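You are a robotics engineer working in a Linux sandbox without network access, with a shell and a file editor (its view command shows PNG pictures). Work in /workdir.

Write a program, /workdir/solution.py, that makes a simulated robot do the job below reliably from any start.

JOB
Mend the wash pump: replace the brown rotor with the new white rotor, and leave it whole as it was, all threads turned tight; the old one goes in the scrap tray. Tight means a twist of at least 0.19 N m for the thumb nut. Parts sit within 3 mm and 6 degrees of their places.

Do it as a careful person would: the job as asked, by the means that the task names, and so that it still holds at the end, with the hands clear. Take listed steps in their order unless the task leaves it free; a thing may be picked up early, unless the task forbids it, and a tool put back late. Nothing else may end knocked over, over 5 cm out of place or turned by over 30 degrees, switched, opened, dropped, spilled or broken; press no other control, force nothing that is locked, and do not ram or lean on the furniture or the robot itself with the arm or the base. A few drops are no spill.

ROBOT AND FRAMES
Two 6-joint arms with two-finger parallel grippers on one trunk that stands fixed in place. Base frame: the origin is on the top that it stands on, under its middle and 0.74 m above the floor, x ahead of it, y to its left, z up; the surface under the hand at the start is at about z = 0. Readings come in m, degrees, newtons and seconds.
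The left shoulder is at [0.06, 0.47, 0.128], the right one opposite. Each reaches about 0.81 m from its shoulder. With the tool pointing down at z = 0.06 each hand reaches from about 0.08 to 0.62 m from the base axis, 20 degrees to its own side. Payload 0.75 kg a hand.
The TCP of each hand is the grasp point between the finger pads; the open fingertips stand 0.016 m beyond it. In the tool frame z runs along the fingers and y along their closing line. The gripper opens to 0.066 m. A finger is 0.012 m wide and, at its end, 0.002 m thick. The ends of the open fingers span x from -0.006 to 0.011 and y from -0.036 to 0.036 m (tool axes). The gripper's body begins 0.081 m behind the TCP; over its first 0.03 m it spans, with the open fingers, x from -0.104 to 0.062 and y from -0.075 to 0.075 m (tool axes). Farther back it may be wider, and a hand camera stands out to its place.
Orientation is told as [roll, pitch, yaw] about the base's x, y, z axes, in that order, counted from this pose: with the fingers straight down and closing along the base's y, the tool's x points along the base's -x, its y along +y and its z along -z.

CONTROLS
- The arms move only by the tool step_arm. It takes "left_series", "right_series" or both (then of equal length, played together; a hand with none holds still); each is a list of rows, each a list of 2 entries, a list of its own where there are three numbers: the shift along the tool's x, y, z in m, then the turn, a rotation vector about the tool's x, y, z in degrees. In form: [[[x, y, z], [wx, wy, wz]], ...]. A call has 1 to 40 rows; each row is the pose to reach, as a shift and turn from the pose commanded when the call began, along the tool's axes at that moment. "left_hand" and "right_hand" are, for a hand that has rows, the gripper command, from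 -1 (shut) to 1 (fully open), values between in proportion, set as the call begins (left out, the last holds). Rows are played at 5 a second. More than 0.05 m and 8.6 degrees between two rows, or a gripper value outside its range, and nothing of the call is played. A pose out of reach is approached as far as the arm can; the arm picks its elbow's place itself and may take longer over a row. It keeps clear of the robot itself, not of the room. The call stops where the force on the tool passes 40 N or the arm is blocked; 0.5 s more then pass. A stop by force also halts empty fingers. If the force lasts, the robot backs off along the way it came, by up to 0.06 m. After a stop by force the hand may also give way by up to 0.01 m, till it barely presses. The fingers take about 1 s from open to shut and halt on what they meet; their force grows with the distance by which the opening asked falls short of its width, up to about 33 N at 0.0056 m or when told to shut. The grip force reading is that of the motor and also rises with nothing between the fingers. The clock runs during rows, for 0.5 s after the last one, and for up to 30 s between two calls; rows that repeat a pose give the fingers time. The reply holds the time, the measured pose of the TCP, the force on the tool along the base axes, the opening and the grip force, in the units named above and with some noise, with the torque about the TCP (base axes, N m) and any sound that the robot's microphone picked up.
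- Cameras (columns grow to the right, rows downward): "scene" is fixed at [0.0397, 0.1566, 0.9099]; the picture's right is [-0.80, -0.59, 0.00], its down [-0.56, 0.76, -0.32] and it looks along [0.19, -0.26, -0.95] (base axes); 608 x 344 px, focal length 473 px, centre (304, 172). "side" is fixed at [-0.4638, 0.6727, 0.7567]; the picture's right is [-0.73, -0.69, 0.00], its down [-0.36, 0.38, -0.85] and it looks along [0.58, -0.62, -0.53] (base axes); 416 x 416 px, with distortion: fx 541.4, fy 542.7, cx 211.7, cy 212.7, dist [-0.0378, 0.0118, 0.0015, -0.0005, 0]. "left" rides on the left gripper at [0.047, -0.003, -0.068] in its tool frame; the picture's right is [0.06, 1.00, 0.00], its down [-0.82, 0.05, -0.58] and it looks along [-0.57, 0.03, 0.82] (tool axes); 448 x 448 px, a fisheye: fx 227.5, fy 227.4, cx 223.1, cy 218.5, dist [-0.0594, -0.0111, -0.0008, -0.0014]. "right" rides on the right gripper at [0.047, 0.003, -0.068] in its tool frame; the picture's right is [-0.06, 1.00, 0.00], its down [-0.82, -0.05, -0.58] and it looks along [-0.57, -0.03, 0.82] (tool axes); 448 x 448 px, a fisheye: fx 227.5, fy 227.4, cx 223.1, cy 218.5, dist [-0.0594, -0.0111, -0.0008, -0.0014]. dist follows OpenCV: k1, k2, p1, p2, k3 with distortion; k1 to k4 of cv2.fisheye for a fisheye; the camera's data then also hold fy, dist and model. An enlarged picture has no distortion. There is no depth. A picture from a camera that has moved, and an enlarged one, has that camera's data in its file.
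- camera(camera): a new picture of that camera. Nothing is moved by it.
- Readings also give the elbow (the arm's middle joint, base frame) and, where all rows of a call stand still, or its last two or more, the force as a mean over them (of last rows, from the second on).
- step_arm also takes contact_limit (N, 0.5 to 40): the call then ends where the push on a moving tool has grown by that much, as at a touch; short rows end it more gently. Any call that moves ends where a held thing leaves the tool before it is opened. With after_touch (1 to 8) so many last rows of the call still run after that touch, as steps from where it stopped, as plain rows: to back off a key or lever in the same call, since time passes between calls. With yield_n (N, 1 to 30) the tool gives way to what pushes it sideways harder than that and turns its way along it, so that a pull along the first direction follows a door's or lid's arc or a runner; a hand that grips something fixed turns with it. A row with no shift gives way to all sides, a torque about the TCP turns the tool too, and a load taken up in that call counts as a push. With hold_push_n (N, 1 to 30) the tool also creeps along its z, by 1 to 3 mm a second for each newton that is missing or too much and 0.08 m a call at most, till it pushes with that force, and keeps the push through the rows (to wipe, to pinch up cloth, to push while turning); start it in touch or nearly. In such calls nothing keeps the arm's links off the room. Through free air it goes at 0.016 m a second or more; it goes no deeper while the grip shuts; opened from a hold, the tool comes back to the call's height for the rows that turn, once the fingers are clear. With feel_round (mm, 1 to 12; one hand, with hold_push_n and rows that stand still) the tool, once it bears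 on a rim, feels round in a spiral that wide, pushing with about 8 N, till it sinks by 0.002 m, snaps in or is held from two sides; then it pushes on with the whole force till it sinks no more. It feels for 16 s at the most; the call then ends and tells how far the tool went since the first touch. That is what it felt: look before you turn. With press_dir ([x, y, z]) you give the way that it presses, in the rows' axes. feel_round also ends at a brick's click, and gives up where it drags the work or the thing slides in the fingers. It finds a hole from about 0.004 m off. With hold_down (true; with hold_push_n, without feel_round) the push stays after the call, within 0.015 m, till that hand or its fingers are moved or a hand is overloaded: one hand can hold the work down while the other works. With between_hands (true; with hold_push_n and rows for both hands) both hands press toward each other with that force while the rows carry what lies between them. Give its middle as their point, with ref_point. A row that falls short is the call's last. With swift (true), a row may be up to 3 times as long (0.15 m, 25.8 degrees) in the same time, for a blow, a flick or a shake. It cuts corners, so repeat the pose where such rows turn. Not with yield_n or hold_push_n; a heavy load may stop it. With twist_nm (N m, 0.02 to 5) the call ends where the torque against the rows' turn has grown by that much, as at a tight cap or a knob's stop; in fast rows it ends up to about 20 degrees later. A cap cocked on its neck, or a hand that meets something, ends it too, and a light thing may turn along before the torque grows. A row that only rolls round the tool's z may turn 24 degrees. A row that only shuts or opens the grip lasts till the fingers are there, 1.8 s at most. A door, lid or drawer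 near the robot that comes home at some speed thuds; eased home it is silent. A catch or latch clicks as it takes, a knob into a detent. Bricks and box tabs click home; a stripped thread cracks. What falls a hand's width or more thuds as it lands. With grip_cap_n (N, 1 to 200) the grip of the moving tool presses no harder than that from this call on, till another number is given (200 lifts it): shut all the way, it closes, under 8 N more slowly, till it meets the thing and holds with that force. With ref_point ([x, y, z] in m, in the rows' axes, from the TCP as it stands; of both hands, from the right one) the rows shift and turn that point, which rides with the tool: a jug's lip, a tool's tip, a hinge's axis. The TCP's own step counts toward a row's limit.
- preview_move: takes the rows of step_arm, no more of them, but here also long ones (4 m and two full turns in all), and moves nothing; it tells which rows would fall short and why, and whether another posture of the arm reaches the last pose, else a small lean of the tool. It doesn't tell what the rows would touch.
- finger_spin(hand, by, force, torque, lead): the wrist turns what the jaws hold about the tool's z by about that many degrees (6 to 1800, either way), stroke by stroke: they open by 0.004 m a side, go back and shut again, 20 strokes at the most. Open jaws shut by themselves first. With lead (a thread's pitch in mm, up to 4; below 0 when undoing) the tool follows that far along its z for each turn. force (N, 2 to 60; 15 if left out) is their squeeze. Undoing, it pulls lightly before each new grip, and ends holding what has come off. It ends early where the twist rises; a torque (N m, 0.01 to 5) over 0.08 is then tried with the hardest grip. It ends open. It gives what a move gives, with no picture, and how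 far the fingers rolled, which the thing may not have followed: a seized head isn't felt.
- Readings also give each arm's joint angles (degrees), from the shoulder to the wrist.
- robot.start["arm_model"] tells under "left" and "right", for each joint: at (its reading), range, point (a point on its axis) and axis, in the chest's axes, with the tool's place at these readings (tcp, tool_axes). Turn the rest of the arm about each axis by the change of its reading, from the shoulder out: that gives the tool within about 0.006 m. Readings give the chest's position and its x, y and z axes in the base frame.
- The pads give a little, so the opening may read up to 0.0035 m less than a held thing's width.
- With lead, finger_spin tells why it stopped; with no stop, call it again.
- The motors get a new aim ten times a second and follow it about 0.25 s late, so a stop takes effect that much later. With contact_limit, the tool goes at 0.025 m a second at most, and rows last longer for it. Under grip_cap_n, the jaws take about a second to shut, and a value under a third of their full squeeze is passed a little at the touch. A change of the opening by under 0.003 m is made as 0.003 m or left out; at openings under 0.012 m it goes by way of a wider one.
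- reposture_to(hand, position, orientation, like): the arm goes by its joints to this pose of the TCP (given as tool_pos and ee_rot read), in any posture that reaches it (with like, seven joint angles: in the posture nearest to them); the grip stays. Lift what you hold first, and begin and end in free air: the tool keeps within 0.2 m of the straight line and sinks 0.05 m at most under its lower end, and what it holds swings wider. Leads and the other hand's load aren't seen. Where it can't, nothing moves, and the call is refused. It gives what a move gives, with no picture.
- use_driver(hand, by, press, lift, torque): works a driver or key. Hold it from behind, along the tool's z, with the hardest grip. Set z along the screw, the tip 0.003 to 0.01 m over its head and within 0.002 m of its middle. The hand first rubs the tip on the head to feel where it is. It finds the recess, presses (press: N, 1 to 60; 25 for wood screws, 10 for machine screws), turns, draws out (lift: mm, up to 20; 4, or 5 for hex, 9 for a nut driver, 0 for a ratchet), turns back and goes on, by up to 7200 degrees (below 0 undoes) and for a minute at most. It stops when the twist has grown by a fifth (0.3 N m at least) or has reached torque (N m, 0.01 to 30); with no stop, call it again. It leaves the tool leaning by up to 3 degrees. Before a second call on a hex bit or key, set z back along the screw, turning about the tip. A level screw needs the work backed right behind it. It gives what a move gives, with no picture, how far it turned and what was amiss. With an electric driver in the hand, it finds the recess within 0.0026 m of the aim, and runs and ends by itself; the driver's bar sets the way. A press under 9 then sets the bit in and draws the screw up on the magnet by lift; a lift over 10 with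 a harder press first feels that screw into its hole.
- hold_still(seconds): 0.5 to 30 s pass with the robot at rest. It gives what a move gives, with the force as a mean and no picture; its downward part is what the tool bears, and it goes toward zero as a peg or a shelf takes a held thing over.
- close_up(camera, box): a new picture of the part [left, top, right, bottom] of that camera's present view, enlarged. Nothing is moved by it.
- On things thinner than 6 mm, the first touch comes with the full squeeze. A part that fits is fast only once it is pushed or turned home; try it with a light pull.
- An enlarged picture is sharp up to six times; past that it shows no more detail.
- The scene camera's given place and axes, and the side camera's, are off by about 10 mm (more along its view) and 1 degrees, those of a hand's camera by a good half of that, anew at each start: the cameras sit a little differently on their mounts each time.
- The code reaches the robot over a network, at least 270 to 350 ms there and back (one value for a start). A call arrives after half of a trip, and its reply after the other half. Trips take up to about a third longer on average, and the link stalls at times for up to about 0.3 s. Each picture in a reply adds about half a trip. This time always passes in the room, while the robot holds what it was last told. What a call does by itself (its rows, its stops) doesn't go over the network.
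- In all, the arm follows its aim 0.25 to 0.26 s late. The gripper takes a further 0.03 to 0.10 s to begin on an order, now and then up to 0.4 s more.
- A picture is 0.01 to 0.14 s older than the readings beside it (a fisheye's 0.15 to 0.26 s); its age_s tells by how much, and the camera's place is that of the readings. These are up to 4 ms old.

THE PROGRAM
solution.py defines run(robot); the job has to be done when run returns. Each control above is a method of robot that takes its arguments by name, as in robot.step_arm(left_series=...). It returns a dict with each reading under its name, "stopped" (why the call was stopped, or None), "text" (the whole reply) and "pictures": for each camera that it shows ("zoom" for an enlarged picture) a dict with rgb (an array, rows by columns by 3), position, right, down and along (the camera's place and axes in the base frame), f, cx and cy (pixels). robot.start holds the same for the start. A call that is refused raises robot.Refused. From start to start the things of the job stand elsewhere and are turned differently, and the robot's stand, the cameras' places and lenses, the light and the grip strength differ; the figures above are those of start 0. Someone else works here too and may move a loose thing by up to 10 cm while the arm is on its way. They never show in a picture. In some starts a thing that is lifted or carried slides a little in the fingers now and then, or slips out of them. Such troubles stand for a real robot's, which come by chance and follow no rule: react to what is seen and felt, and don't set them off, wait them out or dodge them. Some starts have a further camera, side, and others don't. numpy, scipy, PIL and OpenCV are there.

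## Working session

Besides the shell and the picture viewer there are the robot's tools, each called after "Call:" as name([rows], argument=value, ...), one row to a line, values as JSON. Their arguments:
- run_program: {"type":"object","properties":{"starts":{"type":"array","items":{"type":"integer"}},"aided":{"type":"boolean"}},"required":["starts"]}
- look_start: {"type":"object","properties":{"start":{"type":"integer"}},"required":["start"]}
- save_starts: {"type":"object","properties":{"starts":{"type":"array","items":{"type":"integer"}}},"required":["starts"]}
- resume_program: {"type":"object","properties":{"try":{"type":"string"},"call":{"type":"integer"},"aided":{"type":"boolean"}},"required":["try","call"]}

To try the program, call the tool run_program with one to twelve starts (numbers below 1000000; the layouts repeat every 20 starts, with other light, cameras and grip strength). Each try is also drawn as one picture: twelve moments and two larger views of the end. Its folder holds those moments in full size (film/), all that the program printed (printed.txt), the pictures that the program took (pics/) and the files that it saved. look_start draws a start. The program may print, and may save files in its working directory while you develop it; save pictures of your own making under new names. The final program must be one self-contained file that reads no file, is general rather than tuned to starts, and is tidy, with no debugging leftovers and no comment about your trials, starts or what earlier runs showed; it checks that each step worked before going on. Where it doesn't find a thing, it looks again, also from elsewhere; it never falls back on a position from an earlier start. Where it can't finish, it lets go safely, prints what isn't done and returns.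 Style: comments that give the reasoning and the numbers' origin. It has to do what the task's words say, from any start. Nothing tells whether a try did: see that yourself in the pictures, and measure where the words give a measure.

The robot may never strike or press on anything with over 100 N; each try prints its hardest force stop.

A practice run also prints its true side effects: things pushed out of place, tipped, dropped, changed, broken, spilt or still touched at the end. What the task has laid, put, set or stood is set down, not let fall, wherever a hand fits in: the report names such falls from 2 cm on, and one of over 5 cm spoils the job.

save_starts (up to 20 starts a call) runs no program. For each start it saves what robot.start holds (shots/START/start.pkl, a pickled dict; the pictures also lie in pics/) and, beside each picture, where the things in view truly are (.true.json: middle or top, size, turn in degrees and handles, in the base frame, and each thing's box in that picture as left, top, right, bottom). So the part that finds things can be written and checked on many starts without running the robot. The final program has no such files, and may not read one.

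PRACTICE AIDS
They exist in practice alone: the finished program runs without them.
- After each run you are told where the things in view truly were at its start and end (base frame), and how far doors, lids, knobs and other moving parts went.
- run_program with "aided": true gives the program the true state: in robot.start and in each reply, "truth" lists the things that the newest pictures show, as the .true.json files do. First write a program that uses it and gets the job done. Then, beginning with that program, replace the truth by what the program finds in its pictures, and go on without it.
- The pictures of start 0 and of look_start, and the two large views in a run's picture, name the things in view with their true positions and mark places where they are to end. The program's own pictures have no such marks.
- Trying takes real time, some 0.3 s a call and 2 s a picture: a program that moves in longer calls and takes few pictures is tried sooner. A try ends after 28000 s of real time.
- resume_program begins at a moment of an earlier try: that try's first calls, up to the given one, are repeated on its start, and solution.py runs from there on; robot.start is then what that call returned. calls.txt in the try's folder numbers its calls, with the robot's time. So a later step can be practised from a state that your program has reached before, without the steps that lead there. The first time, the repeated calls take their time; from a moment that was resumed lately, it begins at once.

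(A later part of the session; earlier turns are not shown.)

Call:
run_program(starts=[112,113,114,115,116,117,118,119,120,121,122,123])

```text
start 112: the program ran to its end; ended at 1649 s after 538 calls; force stops 0; side effects: none; picture: runs/036_start112/film.png
truly, at the start (base frame, m): pump motor middle [0.206, 0.03, 0.055], turned -90.0 degrees; white rotor middle [0.305, -0.065, 0.023], turned 40.0 degrees; diffuser ring middle [0.22, 0.03, 0.071], turned -90.0 degrees; pump housing middle [0.236, 0.03, 0.086], turned -90.0 degrees; thumb nut middle [0.22, 0.082, 0.097], turned -90.0 degrees; thumb nut middle [0.22, -0.022, 0.097], turned -90.0 degrees; brown rotor middle [0.22, 0.03, 0.055], turned -90.0 degrees; scrap top [0.27, -0.21, 0.004], turned -97.0 degrees; leaflet middle [0.477, 0.014, 0.133], turned -90.0 degrees; scrap tray middle [0.27, -0.21, 0.015], turned -97.0 degrees
truly, at the end (base frame, m): pump motor middle [0.206, 0.03, 0.055], turned -91.0 degrees; white rotor middle [0.22, 0.03, 0.055], turned 37.0 degrees; diffuser ring middle [0.22, 0.029, 0.071], turned -91.0 degrees; pump housing middle [0.236, 0.029, 0.086], turned -91.0 degrees; thumb nut middle [0.221, 0.082, 0.097], turned 143.0 degrees; thumb nut middle [0.219, -0.022, 0.097], turned -139.0 degrees; brown rotor middle [0.275, -0.213, 0.027], turned -112.0 degrees; scrap top [0.27, -0.21, 0.004], turned -97.0 degrees; scrap tray middle [0.27, -0.21, 0.015], turned -97.0 degrees
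The pump is mended; twist on the nuts: 0.39 N m and 0.33 N m

start 113: the program ran to its end; ended at 1638 s after 567 calls; force stops 0; side effects: none; picture: runs/036_start113/film.png
truly, at the start (base frame, m): pump motor middle [0.256, 0.08, 0.055], turned -90.0 degrees; white rotor middle [0.137, 0.128, 0.023], turned 77.0 degrees; diffuser ring middle [0.27, 0.08, 0.071], turned -90.0 degrees; pump housing middle [0.286, 0.08, 0.086], turned -90.0 degrees; thumb nut middle [0.27, 0.132, 0.097], turned -90.0 degrees; thumb nut middle [0.27, 0.028, 0.097], turned -90.0 degrees; scrap top [0.328, -0.17, 0.004], turned -83.0 degrees; scrap tray middle [0.328, -0.17, 0.015], turned -83.0 degrees; leaflet middle [0.551, 0.018, 0.133], turned -82.0 degrees
truly, at the end (base frame, m): pump motor middle [0.256, 0.08, 0.055], turned -91.0 degrees; white rotor middle [0.271, 0.079, 0.055], turned 90.0 degrees; pump housing middle [0.286, 0.079, 0.086], turned -91.0 degrees; thumb nut middle [0.271, 0.132, 0.097], turned 144.0 degrees; thumb nut middle [0.269, 0.028, 0.097], turned 124.0 degrees; brown rotor middle [0.334, -0.169, 0.027], turned -111.0 degrees; scrap top [0.328, -0.17, 0.004], turned -83.0 degrees; scrap tray middle [0.328, -0.17, 0.015], turned -83.0 degrees
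the diffuser ring is no longer where it was; trying again
The pump is mended; twist on the nuts: 0.31 N m and 0.33 N m

start 114: the program ran to its end; ended at 1789 s after 595 calls; force stops 0; side effects: none; picture: runs/036_start114/film.png
truly, at the start (base frame, m): pump motor middle [0.256, 0.13, 0.055], turned -90.0 degrees; white rotor middle [0.102, -0.04, 0.023], turned -34.0 degrees; diffuser ring middle [0.27, 0.13, 0.071], turned -90.0 degrees; pump housing middle [0.286, 0.13, 0.086], turned -90.0 degrees; thumb nut middle [0.27, 0.182, 0.097], turned -90.0 degrees; thumb nut middle [0.27, 0.078, 0.097], turned -90.0 degrees; brown rotor middle [0.27, 0.13, 0.055], turned -90.0 degrees; scrap top [0.364, -0.123, 0.004], turned -101.0 degrees; scrap tray middle [0.364, -0.123, 0.015], turned -101.0 degrees; leaflet middle [0.608, 0.014, 0.133], turned -80.0 degrees
truly, at the end (base frame, m): pump motor middle [0.256, 0.13, 0.055], turned -91.0 degrees; white rotor middle [0.27, 0.13, 0.055], turned -38.0 degrees; diffuser ring middle [0.271, 0.129, 0.071], turned -92.0 degrees; pump housing middle [0.286, 0.13, 0.086], turned -91.0 degrees; thumb nut middle [0.271, 0.182, 0.097], turned 149.0 degrees; thumb nut middle [0.269, 0.078, 0.097], turned 175.0 degrees; brown rotor middle [0.367, -0.129, 0.027], turned -113.0 degrees; scrap top [0.364, -0.123, 0.004], turned -101.0 degrees; scrap tray middle [0.364, -0.123, 0.015], turned -101.0 degrees
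the white rotor is no longer where it was; trying again
The pump is mended; twist on the nuts: 0.33 N m and 0.33 N m

start 115: the program ran to its end; ended at 1654 s after 568 calls; force stops 0; side effects: none; picture: runs/036_start115/film.png
truly, at the start (base frame, m): pump motor middle [0.256, 0.08, 0.055], turned -90.0 degrees; white rotor middle [0.124, 0.066, 0.023], turned -78.0 degrees; diffuser ring middle [0.27, 0.08, 0.071], turned -90.0 degrees; pump housing middle [0.286, 0.08, 0.086], turned -90.0 degrees; thumb nut middle [0.27, 0.132, 0.097], turned -90.0 degrees; thumb nut middle [0.27, 0.028, 0.097], turned -90.0 degrees; brown rotor middle [0.27, 0.08, 0.055], turned -90.0 degrees; scrap top [0.348, -0.119, 0.004], turned -69.0 degrees; scrap tray middle [0.348, -0.119, 0.015], turned -69.0 degrees; leaflet middle [0.584, 0.179, 0.133], turned -85.0 degrees
truly, at the end (base frame, m): pump motor middle [0.256, 0.08, 0.055], turned -91.0 degrees; white rotor middle [0.27, 0.08, 0.055], turned -60.0 degrees; diffuser ring middle [0.271, 0.079, 0.071], turned -92.0 degrees; pump housing middle [0.286, 0.079, 0.086], turned -91.0 degrees; thumb nut middle [0.271, 0.132, 0.097], turned 140.0 degrees; thumb nut middle [0.269, 0.028, 0.097], turned -151.0 degrees; brown rotor middle [0.349, -0.118, 0.027], turned -109.0 degrees; scrap top [0.348, -0.119, 0.004], turned -69.0 degrees; scrap tray middle [0.348, -0.119, 0.015], turned -69.0 degrees; leaflet middle [0.584, 0.179, 0.133], turned -85.0 degrees
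the diffuser ring is no longer where it was; trying again
The pump is mended; twist on the nuts: 0.33 N m and 0.31 N m

start 116: the program ran to its end; ended at 1765 s after 593 calls; force stops 0; side effects: none; picture: runs/036_start116/film.png
truly, at the start (base frame, m): pump motor middle [0.156, 0.03, 0.055], turned -90.0 degrees; white rotor middle [-0.073, -0.117, 0.023], turned -5.0 degrees; diffuser ring middle [0.17, 0.03, 0.071], turned -90.0 degrees; pump housing middle [0.186, 0.03, 0.086], turned -90.0 degrees; thumb nut middle [0.17, 0.082, 0.097], turned -90.0 degrees; thumb nut middle [0.17, -0.022, 0.097], turned -90.0 degrees; brown rotor middle [0.17, 0.03, 0.055], turned -90.0 degrees; scrap top [0.262, -0.177, 0.004], turned -109.0 degrees; scrap tray middle [0.262, -0.177, 0.015], turned -109.0 degrees; leaflet middle [0.52, 0.047, 0.133], turned -99.0 degrees
truly, at the end (base frame, m): pump motor middle [0.156, 0.03, 0.055], turned -91.0 degrees; white rotor middle [0.17, 0.031, 0.055], turned -94.0 degrees; pump housing middle [0.186, 0.029, 0.086], turned -91.0 degrees; thumb nut middle [0.171, 0.082, 0.097], turned 140.0 degrees; thumb nut middle [0.169, -0.022, 0.097], turned -168.0 degrees; brown rotor middle [0.263, -0.178, 0.027], turned -112.0 degrees; scrap top [0.262, -0.177, 0.004], turned -109.0 degrees; scrap tray middle [0.262, -0.177, 0.015], turned -109.0 degrees
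The pump is mended; twist on the nuts: 0.35 N m and 0.33 N m

start 117: the program ran to its end; ended at 1188 s after 418 calls; force stops 0; side effects: none; picture: runs/036_start117/film.png
truly, at the start (base frame, m): pump motor middle [0.256, 0.08, 0.055], turned -90.0 degrees; white rotor middle [0.177, -0.13, 0.023], turned 161.0 degrees; diffuser ring middle [0.27, 0.08, 0.071], turned -90.0 degrees; pump housing middle [0.286, 0.08, 0.086], turned -90.0 degrees; thumb nut middle [0.27, 0.132, 0.097], turned -90.0 degrees; thumb nut middle [0.27, 0.028, 0.097], turned -90.0 degrees; scrap top [0.338, -0.138, 0.004], turned -85.0 degrees; scrap tray middle [0.338, -0.138, 0.015], turned -85.0 degrees; leaflet middle [0.561, -0.015, 0.133], turned -80.0 degrees
truly, at the end (base frame, m): pump motor middle [0.255, 0.08, 0.055], turned -90.0 degrees; white rotor middle [0.27, 0.081, 0.055], turned 159.0 degrees; diffuser ring middle [0.271, 0.08, 0.071], turned -90.0 degrees; pump housing middle [0.195, 0.384, 0.028], turned -84.0 degrees; thumb nut middle [0.239, 0.246, 0.007], turned -47.0 degrees; thumb nut middle [0.303, 0.246, 0.007], turned 70.0 degrees; brown rotor middle [0.341, -0.135, 0.027], turned -117.0 degrees; scrap top [0.338, -0.138, 0.004], turned -85.0 degrees; scrap tray middle [0.338, -0.138, 0.015], turned -85.0 degrees
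the housing has slipped out of the fingers; trying again
the robot has kept its left hand from a place; trying again
the robot has kept its left hand from a place; trying again
Stopped, since the robot has kept its left hand from a place. Not done: put in the housing, screw on the first thumb nut, screw on the second thumb nut, check that the first thumb nut is still tight, take the hands away.

start 118: the program ran to its end; ended at 1548 s after 534 calls; force stops 0; side effects: none; picture: runs/036_start118/film.png
truly, at the start (base frame, m): pump motor middle [0.156, 0.13, 0.055], turned -90.0 degrees; white rotor middle [0.198, 0.021, 0.023], turned 103.0 degrees; diffuser ring middle [0.17, 0.13, 0.071], turned -90.0 degrees; pump housing middle [0.186, 0.13, 0.086], turned -90.0 degrees; thumb nut middle [0.17, 0.182, 0.097], turned -90.0 degrees; thumb nut middle [0.17, 0.078, 0.097], turned -90.0 degrees; scrap top [0.214, -0.132, 0.004], turned -108.0 degrees; leaflet middle [0.427, 0.045, 0.133], turned -89.0 degrees; scrap tray middle [0.214, -0.132, 0.015], turned -108.0 degrees
truly, at the end (base frame, m): pump motor middle [0.156, 0.13, 0.055], turned -91.0 degrees; white rotor middle [0.17, 0.129, 0.055], turned 117.0 degrees; pump housing middle [0.186, 0.13, 0.086], turned -91.0 degrees; thumb nut middle [0.171, 0.182, 0.097], turned 158.0 degrees; thumb nut middle [0.169, 0.078, 0.097], turned 169.0 degrees; brown rotor middle [0.21, -0.136, 0.027], turned -104.0 degrees; scrap top [0.214, -0.132, 0.004], turned -108.0 degrees; scrap tray middle [0.214, -0.132, 0.015], turned -108.0 degrees
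The pump is mended; twist on the nuts: 0.38 N m and 0.33 N m

start 119: the program ran to its end; ended at 1560 s after 530 calls; force stops 0; side effects: none; picture: runs/036_start119/film.png
truly, at the start (base frame, m): pump motor middle [0.256, 0.08, 0.055], turned -90.0 degrees; white rotor middle [0.099, -0.131, 0.023], turned 88.0 degrees; diffuser ring middle [0.27, 0.08, 0.071], turned -90.0 degrees; pump housing middle [0.286, 0.08, 0.086], turned -90.0 degrees; thumb nut middle [0.27, 0.132, 0.097], turned -90.0 degrees; thumb nut middle [0.27, 0.028, 0.097], turned -90.0 degrees; brown rotor middle [0.27, 0.08, 0.055], turned -90.0 degrees; scrap top [0.326, -0.088, 0.004], turned 81.0 degrees; scrap tray middle [0.326, -0.088, 0.015], turned 81.0 degrees; leaflet middle [0.545, -0.003, 0.133], turned -82.0 degrees
truly, at the end (base frame, m): pump motor middle [0.256, 0.08, 0.055], turned -91.0 degrees; white rotor middle [0.27, 0.08, 0.055], turned 73.0 degrees; diffuser ring middle [0.27, 0.079, 0.071], turned -91.0 degrees; pump housing middle [0.286, 0.079, 0.086], turned -91.0 degrees; thumb nut middle [0.271, 0.132, 0.097], turned -167.0 degrees; thumb nut middle [0.269, 0.028, 0.097], turned -160.0 degrees; brown rotor middle [0.325, -0.092, 0.027], turned -104.0 degrees; scrap top [0.326, -0.088, 0.004], turned 81.0 degrees
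The pump is mended; twist on the nuts: 0.34 N m and 0.30 N m

start 120: the program ran to its end; ended at 1538 s after 530 calls; force stops 0; side effects: none; picture: runs/036_start120/film.png
truly, at the start (base frame, m): pump motor middle [0.156, 0.03, 0.055], turned -90.0 degrees; white rotor middle [0.29, 0.13, 0.023], turned -134.0 degrees; diffuser ring middle [0.17, 0.03, 0.071], turned -90.0 degrees; pump housing middle [0.186, 0.03, 0.086], turned -90.0 degrees; thumb nut middle [0.17, 0.082, 0.097], turned -90.0 degrees; thumb nut middle [0.17, -0.022, 0.097], turned -90.0 degrees; brown rotor middle [0.17, 0.03, 0.055], turned -90.0 degrees; scrap top [0.274, -0.157, 0.004], turned -77.0 degrees; leaflet middle [0.496, -0.004, 0.133], turned -81.0 degrees; scrap tray middle [0.274, -0.157, 0.015], turned -77.0 degrees
truly, at the end (base frame, m): pump motor middle [0.156, 0.03, 0.055], turned -91.0 degrees; white rotor middle [0.17, 0.029, 0.055], turned -140.0 degrees; pump housing middle [0.186, 0.029, 0.086], turned -91.0 degrees; thumb nut middle [0.171, 0.082, 0.097], turned 88.0 degrees; thumb nut middle [0.169, -0.022, 0.097], turned -164.0 degrees; brown rotor middle [0.278, -0.153, 0.027], turned -112.0 degrees; scrap top [0.274, -0.156, 0.004], turned -77.0 degrees; scrap tray middle [0.274, -0.156, 0.015], turned -77.0 degrees
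The pump is mended; twist on the nuts: 0.31 N m and 0.31 N m

start 121: the program ran to its end; ended at 1548 s after 527 calls; force stops 0; side effects: none; picture: runs/036_start121/film.png
truly, at the start (base frame, m): pump motor middle [0.206, 0.03, 0.055], turned -90.0 degrees; white rotor middle [0.155, -0.1, 0.023], turned -164.0 degrees; diffuser ring middle [0.22, 0.03, 0.071], turned -90.0 degrees; pump housing middle [0.236, 0.03, 0.086], turned -90.0 degrees; thumb nut middle [0.22, 0.082, 0.097], turned -90.0 degrees; thumb nut middle [0.22, -0.022, 0.097], turned -90.0 degrees; brown rotor middle [0.22, 0.03, 0.055], turned -90.0 degrees; scrap top [0.335, -0.171, 0.004], turned -96.0 degrees; scrap tray middle [0.335, -0.171, 0.015], turned -96.0 degrees; leaflet middle [0.594, -0.086, 0.133], turned -83.0 degrees
truly, at the end (base frame, m): pump motor middle [0.206, 0.03, 0.055], turned -91.0 degrees; white rotor middle [0.22, 0.03, 0.055], turned -168.0 degrees; pump housing middle [0.236, 0.03, 0.086], turned -91.0 degrees; thumb nut middle [0.221, 0.082, 0.097], turned 91.0 degrees; thumb nut middle [0.219, -0.022, 0.097], turned -154.0 degrees; brown rotor middle [0.335, -0.171, 0.027], turned -115.0 degrees; scrap top [0.335, -0.171, 0.004], turned -96.0 degrees; scrap tray middle [0.335, -0.171, 0.015], turned -96.0 degrees
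The pump is mended; twist on the nuts: 0.37 N m and 0.33 N m

start 122: the program ran to its end; ended at 1782 s after 562 calls; force stops 0; side effects: none; picture: runs/036_start122/film.png
truly, at the start (base frame, m): pump motor middle [0.156, 0.08, 0.055], turned -90.0 degrees; white rotor middle [0.076, 0.204, 0.023], turned -120.0 degrees; pump housing middle [0.186, 0.08, 0.086], turned -90.0 degrees; thumb nut middle [0.17, 0.132, 0.097], turned -90.0 degrees; thumb nut middle [0.17, 0.028, 0.097], turned -90.0 degrees; scrap top [0.23, -0.181, 0.004], turned -82.0 degrees; leaflet middle [0.456, -0.013, 0.133], turned -83.0 degrees; scrap tray middle [0.23, -0.181, 0.015], turned -82.0 degrees
truly, at the end (base frame, m): pump motor middle [0.156, 0.08, 0.055], turned -91.0 degrees; white rotor middle [0.17, 0.08, 0.055], turned -109.0 degrees; pump housing middle [0.186, 0.079, 0.086], turned -91.0 degrees; thumb nut middle [0.171, 0.132, 0.097], turned 35.0 degrees; thumb nut middle [0.169, 0.028, 0.097], turned -173.0 degrees; brown rotor middle [0.231, -0.179, 0.027], turned -108.0 degrees; scrap top [0.23, -0.181, 0.004], turned -82.0 degrees; scrap tray middle [0.23, -0.181, 0.015], turned -82.0 degrees
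The pump is mended; twist on the nuts: 0.41 N m and 0.33 N m

start 123: the program ran to its end; ended at 1521 s after 535 calls; force stops 0; side effects: none; picture: runs/036_start123/film.png
truly, at the start (base frame, m): pump motor middle [0.206, 0.08, 0.055], turned -90.0 degrees; white rotor middle [0.095, 0.059, 0.023], turned 41.0 degrees; diffuser ring middle [0.22, 0.08, 0.071], turned -90.0 degrees; pump housing middle [0.236, 0.08, 0.086], turned -90.0 degrees; thumb nut middle [0.22, 0.132, 0.097], turned -90.0 degrees; thumb nut middle [0.22, 0.028, 0.097], turned -90.0 degrees; brown rotor middle [0.22, 0.08, 0.055], turned -90.0 degrees; scrap top [0.355, -0.044, 0.004], turned -111.0 degrees; scrap tray middle [0.355, -0.044, 0.015], turned -111.0 degrees; leaflet middle [0.569, 0.141, 0.133], turned -93.0 degrees
truly, at the end (base frame, m): pump motor middle [0.206, 0.08, 0.055], turned -91.0 degrees; white rotor middle [0.22, 0.08, 0.055], turned 42.0 degrees; diffuser ring middle [0.221, 0.079, 0.071], turned -91.0 degrees; pump housing middle [0.236, 0.079, 0.086], turned -91.0 degrees; thumb nut middle [0.221, 0.132, 0.097], turned 133.0 degrees; thumb nut middle [0.219, 0.028, 0.097], turned -172.0 degrees; brown rotor middle [0.357, -0.045, 0.027], turned -111.0 degrees; scrap top [0.355, -0.044, 0.004], turned -111.0 degrees; leaflet middle [0.569, 0.141, 0.133], turned -93.0 degrees
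The pump is mended; twist on the nuts: 0.38 N m and 0.35 N m
```

```bash
cd /workdir; ls runs | tail -30; ls runs/036_start117; tail -30 runs/036_start117/printed.txt; tail -40 runs/036_start117/calls.txt | cut -c1-260
```

```text
027_start102
027_start103
027_start104
027_start105
027_start106
027_start107
027_start108
027_start109
027_start110
027_start111
028_start0
029_start0
030_start105
031_start105
032_start105
033_start105
034_start105
035_start211
036_start112
036_start113
036_start114
036_start115
036_start116
036_start117
036_start118
036_start119
036_start120
036_start121
036_start122
036_start123
calls.txt
film
film.png
pics
printed.txt
solution.py
the housing has slipped out of the fingers; trying again
the robot has kept its left hand from a place; trying again
the robot has kept its left hand from a place; trying again
Stopped, since the robot has kept its left hand from a place. Not done: put in the housing, screw on the first thumb nut, screw on the second thumb nut, check that the first thumb nut is still tight, take the hands away.
379 1082.1 s close_up
380 1083.6 s camera
381 1086.7 s step_arm
382 1091.8 s step_arm
383 1093.2 s step_arm
384 1098.7 s step_arm
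385 1099.0 s close_up
386 1102.9 s step_arm
387 1104.6 s step_arm
388 1107.2 s step_arm
389 1109.9 s step_arm
390 1112.1 s step_arm
391 1117.3 s step_arm
392 1118.7 s step_arm
393 1119.0 s close_up
394 1120.2 s camera
395 1123.7 s step_arm
396 1128.8 s step_arm
397 1130.0 s step_arm
398 1135.5 s step_arm
399 1135.8 s close_up
400 1139.1 s step_arm
401 1140.4 s step_arm
402 1143.2 s step_arm
403 1145.9 s step_arm
404 1148.2 s step_arm
405 1153.2 s step_arm
406 1154.4 s step_arm
407 1154.7 s close_up
408 1156.0 s camera
409 1159.6 s step_arm
410 1162.7 s step_arm
411 1168.1 s step_arm
412 1173.7 s step_arm
413 1174.0 s close_up
414 1176.7 s step_arm
415 1178.0 s step_arm
416 1181.0 s step_arm
417 1183.6 s step_arm
418 1187.5 s step_arm
```

View /workdir/runs/036_start117/film.png

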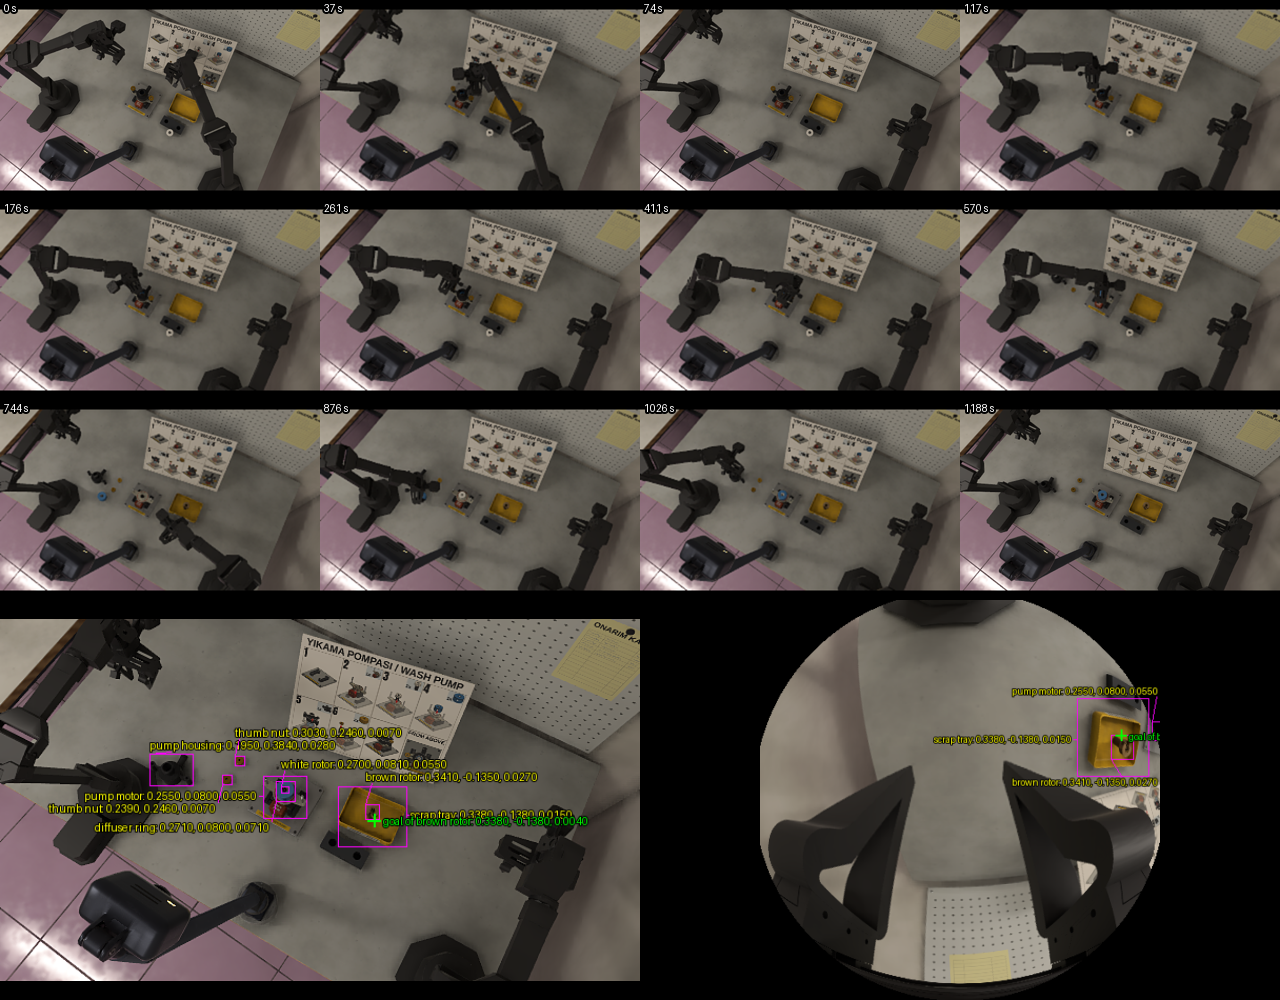

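```bash
cd /workdir; ls runs/036_start117/pics | tail -60 | tr '\n' ' '; ls runs/036_start117/film; sed -n 335,380p runs/036_start117/calls.txt; cat dev/vp.py; ls src; wc -l src/*
```

```text
356_zoom.json 356_zoom.png 357_left.json 357_left.png 361_zoom.json 361_zoom.png 371_zoom.json 371_zoom.png 375_zoom.json 375_zoom.png 376_zoom.json 376_zoom.png 377_zoom.json 377_zoom.png 389_zoom.json 389_zoom.png 392_zoom.json 392_zoom.png 398_zoom.json 398_zoom.png 399_zoom.json 399_zoom.png 400_zoom.json 400_zoom.png 402_zoom.json 402_zoom.png 403_left.json 403_left.png 407_zoom.json 407_zoom.png 416_zoom.json 416_zoom.png 421_left.json 421_left.png 422_left.json 422_left.png 424_left.json 424_left.png 425_zoom.json 425_zoom.png 428_zoom.json 428_zoom.png 431_zoom.json 431_zoom.png 432_left.json 432_left.png 437_zoom.json 437_zoom.png 445_zoom.json 445_zoom.png 446_left.json 446_left.png 451_zoom.json 451_zoom.png 460_zoom.json 460_zoom.png 461_left.json 461_left.png 466_zoom.json 466_zoom.png 00_0s.png
01_37s.png
02_74s.png
03_117s.png
04_176s.png
05_261s.png
06_411s.png
07_570s.png
08_744s.png
09_876s.png
10_1026s.png
11_1188s.png
335 940.1 s step_arm
336 945.5 s step_arm
337 951.0 s step_arm
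338 953.6 s step_arm
339 959.1 s step_arm
340 959.5 s close_up
341 962.4 s step_arm
342 967.9 s step_arm
343 968.2 s close_up
344 970.7 s step_arm
345 973.0 s step_arm
346 975.2 s step_arm
347 977.2 s step_arm
348 977.5 s close_up
349 978.3 s close_up
350 978.9 s close_up
351 983.3 s step_arm
352 983.6 s close_up
353 984.3 s camera
354 987.4 s step_arm
355 990.0 s step_arm
356 995.4 s step_arm
357 995.7 s close_up
358 999.2 s step_arm
359 1004.6 s step_arm
360 1010.1 s step_arm
361 1015.6 s step_arm
362 1021.0 s step_arm
363 1023.3 s step_arm
364 1025.9 s step_arm
365 1026.3 s close_up
366 1029.4 s step_arm
367 1031.8 s step_arm
368 1034.3 s step_arm
369 1037.0 s step_arm
370 1037.5 s camera
371 1039.0 s camera
372 1044.4 s step_arm
373 1044.7 s camera
374 1045.4 s close_up
375 1074.9 s step_arm
376 1076.1 s step_arm
377 1076.5 s close_up
378 1081.8 s step_arm
379 1082.1 s close_up
380 1083.6 s camera
# vp.py RUN COLS SIZE n... : a try's raw pictures
import sys,glob,cv2,numpy as np
run,cols,size=sys.argv[1],int(sys.argv[2]),int(sys.argv[3]); I=[]
for n in sys.argv[4:]:
    f=glob.glob(f'{run}/pics/{int(n):03d}_*.png')[0]; im=cv2.imread(f); k=size/max(im.shape[:2]); im=cv2.resize(im,None,fx=k,fy=k)
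    c=np.zeros((size,size,3),np.uint8); c[:im.shape[0],:im.shape[1]]=im[:size,:size]; cv2.putText(c,f.split('/')[-1][:-4],(4,16),0,0.55,(0,255,0),1); I.append(c)
while len(I)%cols: I.append(I[0]*0)
cv2.imwrite('/workdir/pics/m.png',np.vstack([np.hstack(I[i:i+cols]) for i in range(0,len(I),cols)]))
10_geometry.py
20_picture.py
30_parts.py
40_arm.py
50_bench.py
60_job.py
70_mend.py
   104 src/10_geometry.py
   293 src/20_picture.py
   333 src/30_parts.py
   342 src/40_arm.py
   200 src/50_bench.py
   260 src/60_job.py
   659 src/70_mend.py
  2191 total
```

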